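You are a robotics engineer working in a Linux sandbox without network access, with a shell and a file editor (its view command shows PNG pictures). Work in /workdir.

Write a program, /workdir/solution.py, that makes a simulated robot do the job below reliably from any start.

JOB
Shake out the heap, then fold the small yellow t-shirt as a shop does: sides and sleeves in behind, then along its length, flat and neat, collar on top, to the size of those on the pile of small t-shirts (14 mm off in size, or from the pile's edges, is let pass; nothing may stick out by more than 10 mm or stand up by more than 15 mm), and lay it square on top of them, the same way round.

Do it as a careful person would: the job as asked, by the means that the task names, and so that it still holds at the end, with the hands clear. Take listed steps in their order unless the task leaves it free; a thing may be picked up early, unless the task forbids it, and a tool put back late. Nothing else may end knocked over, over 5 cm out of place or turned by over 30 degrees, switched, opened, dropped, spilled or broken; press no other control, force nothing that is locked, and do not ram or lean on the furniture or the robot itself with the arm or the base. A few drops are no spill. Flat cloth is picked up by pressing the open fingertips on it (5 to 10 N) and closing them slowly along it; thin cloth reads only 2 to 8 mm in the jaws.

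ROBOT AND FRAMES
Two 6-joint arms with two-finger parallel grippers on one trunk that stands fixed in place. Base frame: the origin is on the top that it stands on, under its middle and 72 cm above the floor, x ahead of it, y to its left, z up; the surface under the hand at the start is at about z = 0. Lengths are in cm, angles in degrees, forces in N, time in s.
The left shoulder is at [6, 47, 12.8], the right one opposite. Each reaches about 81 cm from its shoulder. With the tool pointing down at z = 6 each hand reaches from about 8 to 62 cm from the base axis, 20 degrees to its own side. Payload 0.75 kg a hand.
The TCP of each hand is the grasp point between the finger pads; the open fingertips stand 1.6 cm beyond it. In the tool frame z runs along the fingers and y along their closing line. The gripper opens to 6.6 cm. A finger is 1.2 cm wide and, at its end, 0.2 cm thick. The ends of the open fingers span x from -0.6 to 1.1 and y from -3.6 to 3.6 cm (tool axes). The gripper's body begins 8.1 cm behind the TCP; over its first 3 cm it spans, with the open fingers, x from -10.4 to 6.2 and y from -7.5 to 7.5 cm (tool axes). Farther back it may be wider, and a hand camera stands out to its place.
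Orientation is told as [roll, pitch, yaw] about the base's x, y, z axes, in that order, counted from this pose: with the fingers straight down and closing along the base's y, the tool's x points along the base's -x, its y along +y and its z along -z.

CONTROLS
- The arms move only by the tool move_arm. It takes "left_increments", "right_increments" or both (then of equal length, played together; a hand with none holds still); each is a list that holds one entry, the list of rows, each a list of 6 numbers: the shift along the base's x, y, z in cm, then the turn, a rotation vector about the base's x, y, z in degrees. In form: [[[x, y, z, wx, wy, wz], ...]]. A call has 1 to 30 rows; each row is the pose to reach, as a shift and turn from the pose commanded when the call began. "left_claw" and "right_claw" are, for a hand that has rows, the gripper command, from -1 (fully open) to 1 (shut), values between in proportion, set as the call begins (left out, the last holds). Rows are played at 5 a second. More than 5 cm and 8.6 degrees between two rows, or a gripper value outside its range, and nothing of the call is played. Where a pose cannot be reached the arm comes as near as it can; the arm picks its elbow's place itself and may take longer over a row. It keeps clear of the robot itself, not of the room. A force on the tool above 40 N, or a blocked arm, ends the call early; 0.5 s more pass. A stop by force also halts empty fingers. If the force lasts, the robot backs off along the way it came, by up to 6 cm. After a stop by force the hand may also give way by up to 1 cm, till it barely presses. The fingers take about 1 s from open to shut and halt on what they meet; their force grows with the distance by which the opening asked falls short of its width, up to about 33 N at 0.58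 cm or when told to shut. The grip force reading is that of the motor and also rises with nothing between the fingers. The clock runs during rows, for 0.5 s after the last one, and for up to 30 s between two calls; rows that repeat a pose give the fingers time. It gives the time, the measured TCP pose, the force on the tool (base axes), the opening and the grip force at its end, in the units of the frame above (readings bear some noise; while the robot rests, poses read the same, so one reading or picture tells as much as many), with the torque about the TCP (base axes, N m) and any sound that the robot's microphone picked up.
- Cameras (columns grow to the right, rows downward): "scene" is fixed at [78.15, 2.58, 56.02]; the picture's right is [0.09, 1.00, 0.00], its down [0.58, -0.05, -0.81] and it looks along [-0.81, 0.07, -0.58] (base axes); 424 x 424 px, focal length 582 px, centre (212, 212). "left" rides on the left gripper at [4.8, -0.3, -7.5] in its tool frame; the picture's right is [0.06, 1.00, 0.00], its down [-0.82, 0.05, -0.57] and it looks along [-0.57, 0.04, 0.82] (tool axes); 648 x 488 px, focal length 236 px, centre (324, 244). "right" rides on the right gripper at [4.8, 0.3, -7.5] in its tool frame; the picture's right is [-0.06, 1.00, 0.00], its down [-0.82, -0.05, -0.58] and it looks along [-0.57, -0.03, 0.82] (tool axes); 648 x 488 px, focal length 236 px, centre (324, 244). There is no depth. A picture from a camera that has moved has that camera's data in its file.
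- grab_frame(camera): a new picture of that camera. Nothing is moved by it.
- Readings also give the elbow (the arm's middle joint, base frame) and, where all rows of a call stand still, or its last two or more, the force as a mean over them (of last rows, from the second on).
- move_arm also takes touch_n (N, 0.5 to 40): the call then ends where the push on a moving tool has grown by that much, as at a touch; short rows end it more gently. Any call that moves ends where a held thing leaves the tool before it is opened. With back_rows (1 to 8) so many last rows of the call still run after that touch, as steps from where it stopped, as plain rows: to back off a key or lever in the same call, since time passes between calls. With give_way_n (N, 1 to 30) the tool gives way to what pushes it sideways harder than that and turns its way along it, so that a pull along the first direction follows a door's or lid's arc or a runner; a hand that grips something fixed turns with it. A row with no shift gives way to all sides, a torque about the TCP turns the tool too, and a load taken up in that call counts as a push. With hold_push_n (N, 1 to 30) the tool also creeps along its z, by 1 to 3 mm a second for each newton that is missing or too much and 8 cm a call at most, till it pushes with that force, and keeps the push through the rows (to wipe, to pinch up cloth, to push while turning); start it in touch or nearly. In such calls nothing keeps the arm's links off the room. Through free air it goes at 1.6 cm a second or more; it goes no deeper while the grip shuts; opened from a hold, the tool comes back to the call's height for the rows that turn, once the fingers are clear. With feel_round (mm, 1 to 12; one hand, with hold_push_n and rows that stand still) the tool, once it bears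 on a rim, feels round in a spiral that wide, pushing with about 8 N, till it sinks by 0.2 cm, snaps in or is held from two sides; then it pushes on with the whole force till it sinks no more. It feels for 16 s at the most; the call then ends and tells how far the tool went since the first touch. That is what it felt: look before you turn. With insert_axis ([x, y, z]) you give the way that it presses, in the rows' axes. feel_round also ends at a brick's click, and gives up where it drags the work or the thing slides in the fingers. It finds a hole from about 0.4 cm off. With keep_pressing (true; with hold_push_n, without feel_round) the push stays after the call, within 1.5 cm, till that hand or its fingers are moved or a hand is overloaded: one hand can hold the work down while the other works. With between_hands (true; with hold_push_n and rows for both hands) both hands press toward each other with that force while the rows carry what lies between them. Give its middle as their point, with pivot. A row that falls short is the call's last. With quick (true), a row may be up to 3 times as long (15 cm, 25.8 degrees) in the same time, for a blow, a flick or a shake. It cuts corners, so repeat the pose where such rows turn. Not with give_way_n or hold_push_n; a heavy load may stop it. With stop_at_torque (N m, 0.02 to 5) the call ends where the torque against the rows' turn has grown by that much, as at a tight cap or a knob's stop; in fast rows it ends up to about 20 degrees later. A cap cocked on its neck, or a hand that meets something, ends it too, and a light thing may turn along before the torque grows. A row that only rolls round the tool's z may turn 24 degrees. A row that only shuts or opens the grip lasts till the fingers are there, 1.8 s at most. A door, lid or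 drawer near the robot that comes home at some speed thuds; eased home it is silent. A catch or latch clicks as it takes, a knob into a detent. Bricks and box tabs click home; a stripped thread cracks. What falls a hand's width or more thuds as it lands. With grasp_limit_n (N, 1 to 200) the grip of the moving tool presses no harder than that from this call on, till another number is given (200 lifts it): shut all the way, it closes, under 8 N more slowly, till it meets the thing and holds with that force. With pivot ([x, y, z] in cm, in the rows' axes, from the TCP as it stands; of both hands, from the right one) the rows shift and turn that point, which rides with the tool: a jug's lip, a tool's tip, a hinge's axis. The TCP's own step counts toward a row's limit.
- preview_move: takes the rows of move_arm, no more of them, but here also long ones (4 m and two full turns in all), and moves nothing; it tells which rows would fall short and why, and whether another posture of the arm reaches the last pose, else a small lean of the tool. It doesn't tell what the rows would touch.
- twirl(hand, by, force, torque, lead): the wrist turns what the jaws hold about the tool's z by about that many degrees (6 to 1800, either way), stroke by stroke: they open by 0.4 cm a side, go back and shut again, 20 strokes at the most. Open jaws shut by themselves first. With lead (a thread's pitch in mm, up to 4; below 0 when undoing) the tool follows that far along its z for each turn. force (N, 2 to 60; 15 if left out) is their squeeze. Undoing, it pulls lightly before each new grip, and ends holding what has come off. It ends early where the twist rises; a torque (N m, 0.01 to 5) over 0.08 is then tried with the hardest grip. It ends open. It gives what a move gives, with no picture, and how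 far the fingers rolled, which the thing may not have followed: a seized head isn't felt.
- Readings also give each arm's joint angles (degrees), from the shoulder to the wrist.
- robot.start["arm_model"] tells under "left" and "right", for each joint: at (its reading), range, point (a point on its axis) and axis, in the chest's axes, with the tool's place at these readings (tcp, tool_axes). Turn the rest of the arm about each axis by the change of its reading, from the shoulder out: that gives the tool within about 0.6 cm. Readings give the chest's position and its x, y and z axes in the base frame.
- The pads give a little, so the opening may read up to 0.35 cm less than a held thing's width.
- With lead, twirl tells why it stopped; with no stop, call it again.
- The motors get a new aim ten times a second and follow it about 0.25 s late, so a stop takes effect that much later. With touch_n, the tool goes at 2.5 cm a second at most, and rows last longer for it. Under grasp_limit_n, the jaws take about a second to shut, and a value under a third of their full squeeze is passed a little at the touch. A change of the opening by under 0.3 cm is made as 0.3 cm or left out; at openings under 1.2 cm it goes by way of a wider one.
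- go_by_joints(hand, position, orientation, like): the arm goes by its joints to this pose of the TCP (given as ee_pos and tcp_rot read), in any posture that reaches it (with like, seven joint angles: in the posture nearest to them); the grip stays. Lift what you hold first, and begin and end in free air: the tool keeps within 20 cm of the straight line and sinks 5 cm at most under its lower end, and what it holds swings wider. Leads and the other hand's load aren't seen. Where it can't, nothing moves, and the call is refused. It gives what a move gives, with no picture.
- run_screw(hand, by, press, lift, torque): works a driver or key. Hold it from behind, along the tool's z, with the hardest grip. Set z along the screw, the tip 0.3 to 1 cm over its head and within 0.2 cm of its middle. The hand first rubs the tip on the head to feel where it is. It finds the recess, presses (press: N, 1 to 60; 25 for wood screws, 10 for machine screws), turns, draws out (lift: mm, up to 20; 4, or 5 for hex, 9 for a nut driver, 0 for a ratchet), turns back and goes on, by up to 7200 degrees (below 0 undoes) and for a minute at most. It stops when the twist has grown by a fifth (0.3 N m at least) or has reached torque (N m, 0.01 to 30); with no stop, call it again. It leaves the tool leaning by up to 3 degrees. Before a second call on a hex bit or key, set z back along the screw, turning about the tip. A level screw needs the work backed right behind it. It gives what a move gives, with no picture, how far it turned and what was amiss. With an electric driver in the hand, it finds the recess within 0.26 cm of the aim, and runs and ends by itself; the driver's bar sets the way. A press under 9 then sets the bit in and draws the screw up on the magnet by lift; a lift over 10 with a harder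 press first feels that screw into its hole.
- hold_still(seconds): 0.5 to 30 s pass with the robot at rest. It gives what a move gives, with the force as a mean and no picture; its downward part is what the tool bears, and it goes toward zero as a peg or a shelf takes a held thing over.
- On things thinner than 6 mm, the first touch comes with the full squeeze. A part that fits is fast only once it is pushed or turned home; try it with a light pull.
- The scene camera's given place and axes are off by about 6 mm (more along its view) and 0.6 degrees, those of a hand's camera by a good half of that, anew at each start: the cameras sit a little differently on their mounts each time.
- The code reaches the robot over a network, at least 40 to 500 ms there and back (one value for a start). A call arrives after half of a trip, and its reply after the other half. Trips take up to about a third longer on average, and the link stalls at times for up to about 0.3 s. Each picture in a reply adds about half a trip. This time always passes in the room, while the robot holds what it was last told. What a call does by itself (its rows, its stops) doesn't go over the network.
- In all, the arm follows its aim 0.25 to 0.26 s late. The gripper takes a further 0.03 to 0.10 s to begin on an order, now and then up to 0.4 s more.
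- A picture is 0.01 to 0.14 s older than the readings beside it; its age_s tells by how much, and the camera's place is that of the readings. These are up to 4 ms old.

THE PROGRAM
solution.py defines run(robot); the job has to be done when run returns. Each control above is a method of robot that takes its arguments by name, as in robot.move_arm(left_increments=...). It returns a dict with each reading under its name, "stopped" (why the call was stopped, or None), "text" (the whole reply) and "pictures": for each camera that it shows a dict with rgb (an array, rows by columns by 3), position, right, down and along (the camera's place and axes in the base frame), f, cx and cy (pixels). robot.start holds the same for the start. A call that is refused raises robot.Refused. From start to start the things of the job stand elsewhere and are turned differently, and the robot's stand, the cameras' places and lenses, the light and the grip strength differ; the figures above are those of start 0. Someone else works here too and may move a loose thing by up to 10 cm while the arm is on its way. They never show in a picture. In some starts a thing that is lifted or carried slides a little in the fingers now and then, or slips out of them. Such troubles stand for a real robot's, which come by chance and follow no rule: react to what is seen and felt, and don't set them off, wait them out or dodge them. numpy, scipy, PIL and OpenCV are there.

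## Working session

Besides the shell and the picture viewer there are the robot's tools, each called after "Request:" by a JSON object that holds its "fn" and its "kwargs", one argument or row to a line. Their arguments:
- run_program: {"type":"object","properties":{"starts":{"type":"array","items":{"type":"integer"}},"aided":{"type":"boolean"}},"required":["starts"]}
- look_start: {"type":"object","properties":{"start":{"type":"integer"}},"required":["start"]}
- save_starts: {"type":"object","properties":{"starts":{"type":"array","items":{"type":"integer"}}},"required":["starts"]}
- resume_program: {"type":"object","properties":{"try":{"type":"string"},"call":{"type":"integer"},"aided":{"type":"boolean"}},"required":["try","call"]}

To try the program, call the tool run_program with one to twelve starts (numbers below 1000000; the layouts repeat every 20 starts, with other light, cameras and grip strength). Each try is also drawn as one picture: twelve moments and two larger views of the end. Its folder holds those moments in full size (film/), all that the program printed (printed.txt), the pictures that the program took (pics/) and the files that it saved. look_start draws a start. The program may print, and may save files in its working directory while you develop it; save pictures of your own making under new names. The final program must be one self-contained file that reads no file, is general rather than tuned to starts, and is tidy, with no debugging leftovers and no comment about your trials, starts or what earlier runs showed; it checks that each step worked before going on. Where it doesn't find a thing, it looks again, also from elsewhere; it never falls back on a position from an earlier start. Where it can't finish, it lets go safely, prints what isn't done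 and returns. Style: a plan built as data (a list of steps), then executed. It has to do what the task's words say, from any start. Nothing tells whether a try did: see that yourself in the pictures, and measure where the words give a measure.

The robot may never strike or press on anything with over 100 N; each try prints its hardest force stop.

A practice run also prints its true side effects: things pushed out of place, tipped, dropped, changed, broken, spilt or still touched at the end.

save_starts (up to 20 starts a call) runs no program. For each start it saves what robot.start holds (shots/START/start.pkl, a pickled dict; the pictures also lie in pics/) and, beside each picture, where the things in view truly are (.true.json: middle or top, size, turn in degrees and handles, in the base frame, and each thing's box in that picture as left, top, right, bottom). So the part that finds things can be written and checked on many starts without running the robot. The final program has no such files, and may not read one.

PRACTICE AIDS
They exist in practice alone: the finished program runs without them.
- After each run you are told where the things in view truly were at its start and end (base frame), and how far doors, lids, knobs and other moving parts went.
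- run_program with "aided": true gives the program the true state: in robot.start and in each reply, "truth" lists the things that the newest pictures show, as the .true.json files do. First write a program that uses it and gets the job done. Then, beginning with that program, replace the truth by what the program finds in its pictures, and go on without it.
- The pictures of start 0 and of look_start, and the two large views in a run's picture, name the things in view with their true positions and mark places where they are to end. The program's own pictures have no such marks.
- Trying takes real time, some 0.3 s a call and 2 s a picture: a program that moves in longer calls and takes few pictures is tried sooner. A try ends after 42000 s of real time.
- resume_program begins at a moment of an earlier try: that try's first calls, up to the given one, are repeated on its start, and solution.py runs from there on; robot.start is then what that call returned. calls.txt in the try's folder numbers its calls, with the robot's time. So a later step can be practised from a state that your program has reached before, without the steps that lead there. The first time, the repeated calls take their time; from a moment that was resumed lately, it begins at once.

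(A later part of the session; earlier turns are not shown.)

View /workdir/view/a.jpg

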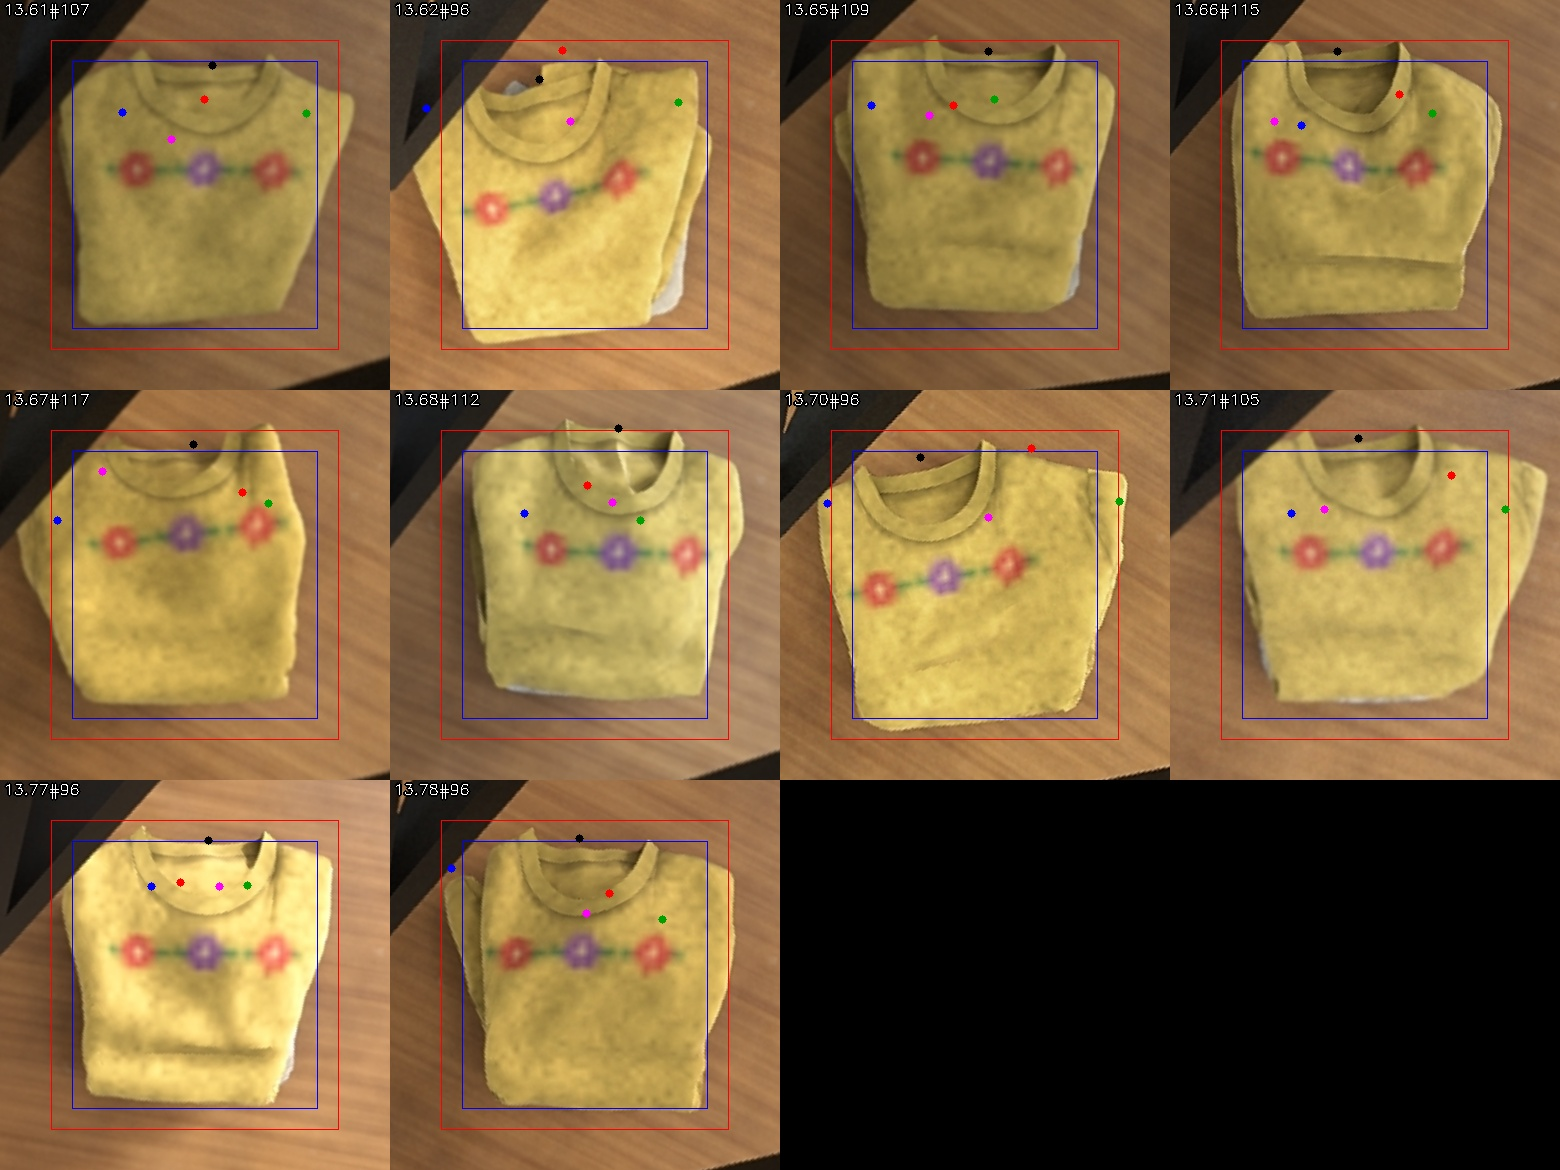

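```bash
cd /workdir; ls dev; ls runs | cut -c1-3 | uniq -c; cd dev; cat t20.py; OMP_NUM_THREADS=1 python t20.py 013 fold_onto_pile 2>&1 | head -120
```

```text
__pycache__
cal.py
cal_004_start0.pkl
cal_004_start2.pkl
core.py
dry.sh
e20.py
e21.py
e22.py
ed.py
ex.py
fake.py
fin.py
hang.py
k1.py
lib.py
mk.py
mont.py
pin.py
q.py
raw.py
rec.py
rt.py
s007.py
s010.py
s011.py
seq.py
set
show.py
src012
src013
t1.py
t10.py
t11.py
t12.py
t13.py
t14.py
t15.py
t2.py
t20.py
t21.py
t22.py
t23.py
t24.py
t25.py
t26.py
t27.py
t28.py
t3.py
t4.py
t5.py
t6.py
t7.py
t8.py
t8b.py
t9.py
tr.py
vis.py
      1 002
      1 003
      6 004
     12 005
     12 006
      1 007
      1 008
     12 009
     12 010
     12 011
     12 012
     12 013
"""true hem corners / cuffs / neck in the frame of the two hands, during the length fold"""
from show import *
import glob
for d in sorted(glob.glob('/workdir/runs/'+sys.argv[1]+'_*')):
    run=d.split('/')[-1]; T=open(d+'/trace.txt').read().split('\n'); 
    import re
    print('==',run,[l for l in T if 'variant' in l][:1])
    on=False
    for i,l in enumerate(T):
        if l.startswith('#') and re.search(sys.argv[2],l) and 'look' not in l.split()[1] and 'park' not in l.split()[1] and i+3<len(T) and T[i+1].strip().startswith('left') and T[i+2].strip().startswith('right'):
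            P=[]
            for q in T[i+1:i+3]:
                a=re.findall(r'\[[^\]]*\]',q); rot=Rotation.from_euler('xyz',eval(a[1]),degrees=True).as_matrix(); P.append(np.array(eval(a[0]))-1.6*rot[:,2])
            g=[q.split('gap')[1].split()[0] for q in T[i+1:i+3]]
            s=next((q for q in T[i+3:i+6] if q.strip().startswith('shirt')),None)
            if not s: continue
            n=np.array(list(map(float,re.findall(r'-?[\d.]+',s)))); pts=n[:15].reshape(5,3)
            F=Frame(at((P[0]+P[1])/2),azimuth(P[0]-P[1])-90)
            print(l.split()[0],l.split()[1][-9:].ljust(9),'span %.1f z %.1f'%(norm(P[0]-P[1]),(P[0][2]+P[1][2])/2),g,' | '.join('%5.1f %5.1f %4.1f'%(*F.place(p),p[2]) for p in pts),'top',n[16])
== 013_start60 ['  >> variant ({-1: (6.1, 5.4), 1: (6.7, 5.2)}, 1.4)']
#92 e/take/go span 11.3 z 5.7 ['6.58', '6.58']   1.6  15.4  0.2 |  -0.8  14.6  0.2 |   0.3 -10.1  1.6 |   4.7 -11.1  0.1 |  -0.0 -17.6  1.0 top 3.1
#95 e/take/go span 8.8 z 1.1 ['6.47', '6.47']   3.0  15.5  0.2 |   0.5  15.0  0.2 |  -0.4  -9.6  1.6 |   3.9 -11.1  0.1 |  -1.1 -17.0  1.0 top 3.1
#96 take/take span 7.8 z 1.1 ['0.59', '0.73']   3.6  12.6  0.2 |   0.3  12.5  0.2 |  -0.5  -7.5  1.6 |   3.9  -9.0  0.1 |  -0.8 -14.6  0.9 top 3.5
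#97 e/take/go span 8.9 z 2.5 ['0.59', '0.7']   2.6  12.4  0.2 |  -0.4  12.2  0.2 |  -0.0  -7.5  1.6 |   4.4  -8.9  0.1 |  -0.0 -14.6  0.9 top 4.4
#98 /carry/go span 10.9 z 21.6 ['0.53', '0.66']   6.0   0.6  6.8 |  -6.9   1.7  8.0 |  -1.1   0.7  8.7 |   0.0   1.3  8.5 |   0.4  -3.1  5.8 top 23.3
#102 /carry/go span 11.0 z 18.4 ['0.53', '0.66']   6.7   0.5  3.7 |  -7.5   1.9  4.9 |  -1.6   2.2  4.6 |   0.4   1.9  5.3 |   0.4  -2.4  2.5 top 20.0
== 013_start61 ['  >> variant ({-1: (6.1, 5.4), 1: (6.7, 5.2)}, 1.1)']
#91 e/take/go span 11.0 z 5.7 ['6.59', '6.59']   3.0  15.7  0.2 |   0.2  15.9  0.3 |   4.3  -8.1  0.1 |   4.5 -10.4  0.1 |  -0.4 -17.5  0.2 top 2.8
#94 e/take/go span 9.3 z 0.7 ['6.26', '6.3']   3.1  15.6  0.2 |   0.2  15.7  0.4 |   4.1  -7.8  0.1 |   4.2 -10.3  0.1 |  -0.8 -17.1  0.2 top 2.8
#95 take/take span 8.9 z 0.6 ['0.72', '0.61']   3.1  13.2  0.2 |  -0.4  13.5  0.4 |   4.1  -5.5  0.1 |   4.3  -8.2  0.1 |  -1.1 -14.4  0.2 top 3.9
#96 e/take/go span 10.4 z 2.0 ['0.68', '0.61']   2.5  12.6  0.2 |  -0.4  13.2  0.3 |   4.1  -5.5  0.1 |   4.3  -8.3  0.1 |  -1.1 -14.5  0.2 top 4.9
#97 /carry/go span 11.3 z 20.8 ['0.68', '0.61']   3.2   0.5  7.7 |  -7.4   1.8  6.2 |  -1.0   0.6  7.7 |   0.8   1.8  9.8 |  -2.0  -2.3  6.3 top 23.2
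#101 /carry/go span 11.3 z 17.7 ['0.68', '0.61']   3.6   1.0  4.6 |  -7.6   1.6  4.2 |  -1.2   0.4  4.4 |   0.8   2.2  6.7 |  -1.9  -2.4  3.1 top 20.0
#102 /carry/go span 12.3 z 6.0 ['0.68', '0.61']   4.7 -10.8  5.4 |  -7.3 -11.0  4.6 |  -0.7 -11.7  4.1 |   1.7  -9.0  4.6 |  -1.2 -13.9  4.2 top 8.4
#104 le/let_go span 16.7 z 13.6 ['2.77', '2.81']   5.3 -16.1  5.1 |  -7.0 -17.0  4.4 |  -0.1 -17.4  4.1 |   1.9 -14.6  4.6 |  -0.5 -19.7  4.2 top 7.4
#217 e/take/go span 11.5 z 5.7 ['6.59', '6.59']   3.7  15.6  0.2 |  -1.2  16.4  0.2 |  -2.1  -8.4  0.1 |   1.6 -11.5  1.1 |  -0.8 -17.4  0.3 top 3.0
#220 e/take/go span 9.6 z 0.6 ['6.3', '6.44']   4.2  15.4  0.2 |  -0.8  16.4  0.2 |  -2.4  -8.2  0.1 |   1.2 -11.3  1.2 |  -1.2 -17.0  0.3 top 2.9
== 013_start62 ['  >> variant ({-1: (6.1, 5.4), 1: (6.7, 5.2)}, 1.7)']
#80 e/take/go span 7.8 z 5.9 ['6.55', '6.6']   0.5  16.0  0.8 |   0.6  16.0  0.2 |   3.0 -11.1  0.1 |  -0.0 -11.1  0.5 |  -0.0 -17.3  0.7 top 3.0
#83 e/take/go span 6.0 z 1.3 ['6.51', '6.3']   1.6  16.1  0.7 |   1.7  16.3  0.2 |   2.5 -10.6  0.1 |  -0.6 -10.2  0.5 |  -0.7 -16.5  0.6 top 2.8
#84 take/take span 4.6 z 1.1 ['0.72', '0.7']   2.0  13.7  0.6 |   1.5  14.1  0.2 |   1.9  -8.9  0.1 |  -1.2  -8.1  0.5 |  -1.4 -13.8  0.3 top 3.4
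#85 e/take/go span 5.4 z 2.5 ['0.69', '0.68']   0.9  13.2  0.6 |   0.4  13.7  0.2 |   1.7  -9.1  0.1 |  -1.4  -8.1  0.5 |  -1.7 -14.0  0.3 top 4.4
#86 /carry/go span 7.6 z 21.4 ['0.66', '0.68']   5.7   3.1  6.8 |  -6.1   2.2  6.1 |  -0.2   1.7  6.4 |  -2.9  -0.9  9.9 |  -2.6  -2.1  7.0 top 23.3
#90 /carry/go span 7.2 z 17.9 ['0.65', '0.65']   5.9  -0.4  3.1 |  -7.1   1.2  4.2 |   0.6  -0.7  3.2 |  -2.1  -2.1  6.3 |  -1.1  -3.1  3.6 top 20.4
#91 /carry/go span 7.9 z 6.3 ['0.65', '0.65']  10.1 -10.8  5.0 |  -5.4 -12.2  4.2 |   3.0 -14.6  3.6 |  -0.4 -11.5  5.1 |   1.3 -14.5  4.6 top 7.8
#93 le/let_go span 13.6 z 13.0 ['2.83', '2.85']  13.3 -14.7  3.4 |  -3.0 -18.9  4.3 |   5.4 -20.5  3.7 |   3.8 -16.0  5.6 |   6.4 -18.3  5.0 top 7.7
== 013_start65 ['  >> variant ({-1: (6.3, 4.8), 1: (6.9, 4.6)}, 1.1)']
#93 e/take/go span 11.4 z 5.9 ['6.6', '6.6']   0.9  15.3  0.4 |  -0.0  15.7  0.2 |   4.8 -10.1  0.3 |   5.6 -11.0  0.1 |  -0.5 -17.4  0.5 top 2.9
#96 e/take/go span 9.4 z 0.8 ['6.4', '6.3']   2.6  15.4  0.2 |   1.3  15.9  0.2 |   4.4  -9.9  0.3 |   5.2 -10.9  0.1 |  -1.3 -16.9  0.3 top 2.9
#97 take/take span 9.1 z 0.8 ['0.69', '0.66']   4.2  13.0  0.2 |   0.1  13.7  0.2 |   4.6  -7.7  0.3 |   5.4  -8.8  0.1 |  -1.2 -14.1  0.2 top 3.8
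#98 e/take/go span 10.6 z 2.1 ['0.66', '0.63']   3.4  12.7  0.2 |  -0.6  13.3  0.2 |   4.8  -7.9  0.3 |   5.6  -8.9  0.1 |  -0.9 -14.5  0.4 top 4.5
#99 /carry/go span 11.4 z 21.1 ['0.66', '0.63']   5.0   1.7  7.8 |  -2.3   0.5  6.6 |   0.6   1.8  8.3 |   2.0   2.3  8.0 |  -1.2  -3.3  6.0 top 23.2
#103 /carry/go span 11.3 z 17.9 ['0.66', '0.63']   5.1   1.9  4.5 |  -2.2   0.1  4.2 |   0.7   1.8  5.0 |   2.3   2.3  4.7 |  -1.0  -3.1  2.7 top 19.9
#104 /carry/go span 12.8 z 5.6 ['0.66', '0.63']   8.7  -9.8  4.6 |   0.7 -11.1  4.9 |   3.3 -10.4  4.3 |   4.9  -9.7  4.1 |   1.4 -14.2  3.5 top 7.7
#106 le/let_go span 16.2 z 13.3 ['2.77', '2.81']   8.5 -15.8  4.5 |   0.5 -17.5  4.8 |   3.2 -16.7  4.3 |   4.6 -15.8  4.1 |   1.4 -20.6  3.6 top 7.3
== 013_start66 ['  >> variant ({-1: (6.3, 4.8), 1: (6.9, 4.6)}, 1.4)']
#99 e/take/go span 11.4 z 5.5 ['6.6', '6.6']  -0.4  14.0  0.2 |  -0.2  14.2  0.5 |   1.5 -10.1  1.6 |   6.2  -9.3  0.1 |   1.7 -17.9  0.3 top 3.4
#102 e/take/go span 8.5 z 0.8 ['6.31', '6.31']   1.1  14.2  0.2 |   1.3  14.3  0.5 |   0.6  -9.7  1.5 |   5.3  -9.4  0.1 |   0.0 -17.7  0.3 top 3.4
#103 take/take span 7.3 z 0.6 ['0.59', '0.53']   2.4  12.2  0.2 |   0.9  12.4  0.3 |   0.3  -7.9  1.5 |   5.1  -7.3  0.1 |   0.1 -14.9  0.2 top 3.5
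#104 e/take/go span 8.8 z 1.9 ['0.57', '0.51']   1.8  12.0  0.2 |   0.3  12.2  0.3 |   0.5  -7.7  1.5 |   5.4  -7.4  0.1 |   0.3 -15.1  0.2 top 4.5
#105 /carry/go span 11.5 z 21.2 ['0.55', '0.49']   2.6   2.3  7.9 |  -4.6   2.8  7.4 |  -3.3  -0.1  8.5 |   4.0   1.5  8.5 |   0.6  -4.5  5.8 top 23.2
#109 /carry/go span 11.4 z 17.5 ['0.55', '0.49']   2.4   2.1  4.2 |  -5.0   2.5  4.2 |  -3.5  -0.1  5.1 |   3.6   1.6  4.7 |  -0.4  -4.3  2.1 top 20.0
#110 /carry/go span 12.2 z 6.7 ['0.55', '0.34']   3.3 -10.1  4.5 |  -5.5 -10.2  4.4 |  -3.3 -11.5  5.1 |   5.1 -10.6  4.3 |   0.5 -14.9  4.1 top 8.3
#112 le/let_go span 17.0 z 13.8 ['2.76', '2.83']   5.3 -15.6  4.3 |  -3.3 -17.1  4.3 |  -1.1 -18.2  5.0 |   7.1 -15.7  4.1 |   3.3 -20.7  3.9 top 8.0
== 013_start67 ['  >> variant ({-1: (6.0, 6.0), 1: (6.5, 5.8)}, 1.4)']
#101 e/take/go span 11.0 z 5.2 ['6.56', '6.58']   2.1  13.9  0.2 |  -1.8  14.6  0.2 |  -8.6 -10.1  0.8 |  -0.1 -12.7  0.8 |   1.0 -18.4  1.4 top 2.6
#104 e/take/go span 8.2 z 0.6 ['6.28', '6.28']   1.1  14.0  0.2 |  -3.0  14.4  0.2 |  -8.4 -10.3  0.8 |   0.3 -12.6  0.8 |   1.7 -18.2  1.1 top 2.5
#105 take/take span 7.2 z 0.5 ['0.72', '0.72']   2.7  11.4  0.2 |  -3.1  11.8  0.2 |  -9.1  -7.6  0.9 |  -0.7 -10.9  0.6 |   0.5 -15.6  0.3 top 3.6
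#106 e/take/go span 8.5 z 1.9 ['0.7', '0.7']   2.4  11.0  0.2 |  -3.3  11.5  0.2 |  -9.0  -8.3  0.8 |  -0.4 -11.1  0.6 |   1.3 -15.9  0.4 top 4.7
#107 /carry/go span 11.4 z 21.2 ['0.68', '0.64']   7.0   1.3  7.8 |  -4.8   2.6  8.0 |  -4.0   1.9  7.1 |   2.2  -0.1  7.6 |  -0.7  -2.8  5.2 top 23.4
#111 /carry/go span 11.4 z 17.7 ['0.68', '0.64']   8.5   2.3  4.9 |  -5.4   2.6  4.3 |  -4.3   1.7  4.1 |   3.7   1.2  4.2 |  -0.5  -3.3  1.8 top 19.6
#112 /carry/go span 9.6 z 6.3 ['0.7', '0.64']   7.2 -10.4  2.4 |  -6.8 -10.8  4.5 |  -5.1 -11.7  4.3 |   4.1 -13.4  4.2 |  -2.0 -14.9  3.9 top 7.9
#114 le/let_go span 13.8 z 14.8 ['2.78', '2.84']   8.0 -15.2  2.4 |  -6.0 -17.1  4.4 |  -4.2 -17.7  4.2 |   5.2 -18.6  4.2 |  -0.8 -20.7  3.5 top 7.9
== 013_start68 ['  >> variant ({-1: (6.3, 4.8), 1: (6.9, 4.6)}, 1.7)']
#96 e/take/go span 10.7 z 5.6 ['6.57', '6.61']   0.5  14.8  1.0 |   0.1  14.3  0.2 |   3.6 -11.3  0.1 |   0.5 -10.1  0.5 |   0.5 -18.1  0.3 top 3.6
#99 e/take/go span 9.1 z 0.4 ['6.31', '6.31']   0.8  14.7  1.0 |   0.3  14.2  0.2 |   3.5 -11.2  0.1 |   0.3 -10.0  0.5 |  -0.0 -17.9  0.3 top 3.1
#100 take/take span 8.4 z 0.1 ['0.65', '0.46']   2.8  13.0  0.5 |   0.1  12.9  0.5 |   2.9  -9.1  0.1 |  -0.3  -7.8  0.5 |  -0.6 -15.6  0.3 top 3.9
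#101 e/take/go span 9.7 z 1.4 ['0.49', '0.46']   2.2  12.6  0.5 |  -0.4  12.6  0.2 |   3.1  -9.2  0.1 |  -0.2  -7.9  0.5 |  -0.4 -15.7  0.3 top 4.4
#102 /carry/go span 11.1 z 20.9 ['0.46', '0.42']   2.0   2.5  7.7 |  -4.5   4.2  7.5 |  -1.4   0.5  7.9 |  -2.0  -1.7 10.6 |  -2.7  -2.8  5.3 top 23.6
#106 /carry/go span 11.1 z 17.5 ['0.46', '0.42']   2.6   2.5  4.4 |  -3.9   4.0  4.2 |  -0.8   0.1  4.4 |  -1.6  -2.0  7.1 |  -2.1  -3.1  1.8 top 19.9
#107 /carry/go span 12.1 z 5.7 ['0.46', '0.42']   5.0  -9.0  4.5 |  -2.8  -9.3  4.5 |   1.1 -11.3  4.1 |  -0.7 -10.2  6.2 |  -0.6 -15.2  3.7 top 8.3
#109 le/let_go span 15.8 z 14.0 ['2.77', '2.81']   5.2 -14.8  4.6 |  -2.5 -15.3  4.5 |   1.2 -17.2  4.1 |  -0.5 -16.3  6.0 |  -0.4 -21.2  3.3 top 8.4
== 013_start69 ['  >> variant ({-1: (6.0, 6.0), 1: (6.5, 5.8)}, 1.1)']
#86 e/take/go span 11.0 z 5.7 ['6.61', '6.61']   2.7  16.1  0.2 |  -2.3  15.5  0.2 |  -7.1 -11.5  0.1 |   1.4 -11.5  0.2 |   0.1 -17.6  0.5 top 2.8
#89 e/take/go span 8.7 z 0.8 ['6.32', '6.32']   4.9  16.1  0.2 |  -0.2  16.0  0.2 |  -7.5 -10.3  0.1 |   0.9 -11.1  0.2 |  -0.9 -17.0  0.4 top 2.7
#90 take/take span 8.1 z 0.8 ['0.64', '0.64']   4.8  13.4  0.2 |  -1.1  13.5  0.2 |  -7.8  -8.1  0.1 |   0.7  -8.8  0.1 |  -0.7 -14.4  0.3 top 3.9
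#91 e/take/go span 9.3 z 2.2 ['0.64', '0.64']   3.7  13.2  0.2 |  -1.6  13.2  0.2 |  -7.5  -8.7  0.1 |   1.2  -8.6  0.1 |   0.2 -14.4  0.5 top 5.1
#92 /carry/go span 12.0 z 21.7 ['0.64', '0.61']   3.3   1.4  7.6 |  -8.8   2.2  8.4 |  -6.1   1.1  9.2 |   1.0   0.9  9.9 |  -0.7  -2.0  7.1 top 23.9
#96 /carry/go span 12.1 z 18.3 ['0.64', '0.61']   4.3   1.8  4.5 |  -8.2   1.8  4.5 |  -5.5   1.1  5.5 |   1.8   1.4  6.6 |   0.2  -1.7  3.7 top 20.3
#97 /carry/go span 18.6 z 3.7 ['0.0', '0.55']   6.1  -9.6  4.9 |  -8.3 -11.3  3.2 |  -5.8 -12.1  4.5 |   1.7  -9.6  4.7 |  -1.0 -12.1  4.4 top 8.5
== 013_start70 ['  >> variant ({-1: (6.0, 6.0), 1: (6.5, 5.8)}, 1.7)']
#80 e/take/go span 10.2 z 5.8 ['6.61', '6.61']   3.2  16.6  0.2 |  -1.5  15.2  0.2 |   2.3 -11.4  0.1 |  -0.2 -10.3  0.6 |   0.4 -17.5  0.2 top 2.8
#83 e/take/go span 8.9 z 1.2 ['6.3', '6.3']   4.4  16.6  0.2 |  -0.7  15.6  0.2 |   1.5 -11.0  0.1 |  -0.8  -9.6  0.6 |  -0.7 -16.9  0.2 top 2.8
#84 take/take span 7.7 z 1.1 ['0.8', '0.7']   5.4  14.0  0.2 |  -1.5  13.4  0.2 |   1.2  -8.6  0.1 |  -1.5  -7.2  0.6 |  -1.2 -14.1  0.2 top 3.9
#85 e/take/go span 8.9 z 2.5 ['0.8', '0.66']   4.3  14.0  0.2 |  -2.4  13.1  0.2 |   1.4  -9.0  0.1 |  -1.1  -7.6  0.6 |  -0.2 -14.5  0.2 top 5.0
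#86 /carry/go span 10.3 z 21.5 ['0.77', '0.63']   5.8   1.3  6.6 |  -8.6   0.6  7.4 |  -3.6   0.2  6.4 |  -2.2  -1.1 10.9 |   1.0  -2.6  5.9 top 23.3
#90 /carry/go span 10.1 z 18.1 ['0.77', '0.63']   7.3   1.8  3.9 |  -9.2   0.7  4.0 |  -3.8   0.3  4.1 |  -2.0  -1.0  7.2 |   1.0  -2.5  2.5 top 19.8
#91 /carry/go span 10.5 z 6.0 ['0.77', '0.63']  11.1  -9.5  3.4 |  -8.2 -12.3  2.3 |  -1.9 -14.9  3.4 |  -0.6 -10.4  5.7 |   3.4 -14.6  3.8 top 8.0
#93 le/let_go span 14.8 z 13.9 ['2.76', '2.83']  11.7 -14.4  2.7 |  -7.2 -18.8  2.5 |  -0.8 -20.9  3.5 |   1.0 -15.8  5.3 |   6.3 -18.8  4.2 top 7.3
== 013_start71 ['  >> variant ({-1: (6.1, 5.4), 1: (6.7, 5.2)}, 1.4)']
#89 e/take/go span 10.1 z 5.7 ['6.61', '6.61']   4.3  15.9  0.2 |  -0.3  15.5  0.2 |   3.4  -9.4  1.4 |   4.9 -10.1  0.3 |   0.5 -17.3  0.6 top 2.8
#92 e/take/go span 9.3 z 1.3 ['6.33', '6.3']   4.5  15.9  0.2 |  -0.2  15.6  0.2 |   3.7  -9.3  1.3 |   5.2  -9.9  0.2 |   0.8 -17.1  0.6 top 2.7
#93 take/take span 8.2 z 0.9 ['0.63', '0.42']   5.3  13.3  0.2 |  -0.7  13.7  0.2 |   3.5  -7.3  1.2 |   5.0  -7.5  0.1 |   1.2 -14.5  0.4 top 3.2
#94 e/take/go span 9.5 z 2.2 ['0.59', '0.42']   4.3  13.1  0.2 |  -1.6  13.3  0.2 |   3.5  -7.5  1.2 |   5.0  -7.8  0.1 |   1.1 -14.9  0.5 top 4.3
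#95 /carry/go span 10.6 z 21.5 ['0.59', '0.38']   3.5   2.6  7.7 |  -8.2   1.9  6.7 |  -3.7   1.5  6.1 |   1.3   2.0  8.5 |   0.6  -2.0  5.5 top 23.2
#99 /carry/go span 10.9 z 18.1 ['0.59', '0.38']   3.1   0.3  4.4 |  -9.8   2.7  4.0 |  -6.3   1.5  4.1 |   1.6   2.0  5.0 |   0.7  -2.7  2.3 top 19.6
#100 /carry/go span 11.4 z 6.0 ['0.59', '0.32']   5.8  -9.5  5.4 |  -8.7 -11.1  2.8 |  -4.8 -12.8  4.2 |   3.6 -10.0  4.5 |   1.8 -14.7  3.8 top 7.7
#102 le/let_go span 15.0 z 13.5 ['2.8', '2.83']   8.3 -14.1  5.2 |  -5.4 -18.0  2.3 |  -1.4 -19.3  4.1 |   6.2 -14.9  4.4 |   5.2 -20.1  3.7 top 7.6
#238 e/take/go span 9.8 z 5.9 ['6.58', '6.61']   0.4  14.2  0.2 |  -5.4  15.6  0.9 |  -5.1 -10.5  0.1 |   0.6 -13.0  1.1 |  -1.4 -18.5  1.7 top 3.2
#241 e/take/go span 9.4 z 1.2 ['6.47', '6.3']   2.4  14.4  0.2 |  -3.3  16.5  0.9 |  -5.6  -9.5  0.1 |  -0.1 -12.5  1.1 |  -2.3 -17.8  1.7 top 3.1
== 013_start77 ['  >> variant ({-1: (6.3, 4.8), 1: (6.9, 4.6)}, 1.4)']
#80 e/take/go span 9.2 z 5.2 ['6.6', '6.57']  -0.3  14.9  0.6 |   0.5  15.4  0.1 |   1.4 -10.8  0.1 |   1.1 -11.8  0.6 |   0.9 -17.9  0.7 top 2.8
#83 e/take/go span 7.9 z 0.6 ['6.3', '6.27']   0.9  14.8  0.6 |   1.6  15.5  0.1 |   0.8 -10.6  0.1 |   0.5 -11.6  0.6 |   0.1 -17.5  0.6 top 2.6
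#84 take/take span 7.0 z 0.4 ['0.66', '0.73']   1.3  12.4  0.6 |   1.7  13.1  0.2 |   0.4  -8.6  0.1 |   0.0  -9.2  0.6 |  -0.3 -14.9  0.3 top 3.5
#85 e/take/go span 8.2 z 1.8 ['0.63', '0.73']   0.6  12.1  0.6 |   1.0  12.8  0.2 |   0.6  -8.7  0.1 |   0.1  -9.3  0.6 |  -0.1 -15.0  0.5 top 4.8
#86 /carry/go span 9.2 z 21.2 ['0.63', '0.73']   1.4   0.1  7.7 |  -3.9   1.4  7.0 |  -0.3   1.1  7.3 |  -3.0  -1.6  9.9 |  -1.9  -2.4  6.4 top 23.5
#90 /carry/go span 9.3 z 17.4 ['0.63', '0.73']   1.7  -0.4  4.4 |  -3.3   0.3  4.1 |   0.4   1.0  4.1 |  -2.0  -1.7  5.9 |  -0.9  -2.5  2.5 top 19.7
#91 /carry/go span 9.8 z 6.5 ['0.63', '0.69']   2.5 -11.7  5.2 |  -3.7 -11.7  4.8 |   0.7 -12.1  4.1 |  -2.2 -11.5  6.1 |  -1.4 -14.9  4.1 top 8.3
#93 le/let_go span 15.1 z 14.1 ['2.84', '2.81']   2.6 -17.5  5.1 |  -3.8 -17.3  4.7 |   0.6 -17.7  4.1 |  -2.0 -17.3  6.0 |  -1.4 -20.4  4.0 top 7.5
== 013_start78 ['  >> variant ({-1: (6.0, 6.0), 1: (6.5, 5.8)}, 1.4)']
#80 e/take/go span 11.1 z 5.9 ['6.59', '6.59']   1.9  16.7  0.2 |  -2.6  15.4  0.2 |  -2.7 -12.0  0.1 |   1.9 -10.4  0.4 |   0.6 -17.5  0.4 top 2.9
#83 e/take/go span 9.8 z 0.9 ['6.3', '6.26']   2.7  16.6  0.2 |  -2.1  15.5  0.2 |  -2.7 -11.7  0.1 |   1.9 -10.3  0.4 |   0.6 -17.2  0.3 top 2.8
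#84 take/take span 9.3 z 0.8 ['0.79', '0.68']   3.0  14.3  0.2 |  -2.1  12.9  0.2 |  -2.8  -9.2  0.1 |   1.7  -7.9  0.4 |   0.5 -14.3  0.2 top 3.6
#85 e/take/go span 10.4 z 2.2 ['0.76', '0.68']   1.7  13.9  0.2 |  -3.0  12.4  0.2 |  -2.6  -9.3  0.1 |   1.9  -7.7  0.4 |   0.9 -14.4  0.3 top 4.7
#86 /carry/go span 11.3 z 21.2 ['0.76', '0.68']   5.4   1.7  6.2 |  -6.3   0.9  8.3 |  -3.2   1.4  8.3 |  -2.1   1.6 10.3 |  -0.5  -2.5  6.4 top 23.7
#90 /carry/go span 11.4 z 17.7 ['0.76', '0.68']   6.1   1.3  3.4 |  -6.2   0.1  4.4 |  -2.8   1.0  4.4 |  -1.5   1.1  6.7 |   0.3  -3.0  3.0 top 20.1
#91 /carry/go span 12.4 z 6.1 ['0.76', '0.68']  10.5 -10.7  4.2 |  -3.9  -9.2  5.1 |  -0.2 -10.4  5.1 |   1.1  -8.8  5.5 |   2.0 -13.8  4.8 top 8.2
#93 le/let_go span 16.3 z 13.4 ['2.77', '2.77']  11.2 -16.6  4.1 |  -3.2 -16.1  5.0 |   0.6 -17.1  4.8 |   1.8 -15.4  5.4 |   3.3 -20.3  4.3 top 8.2
```

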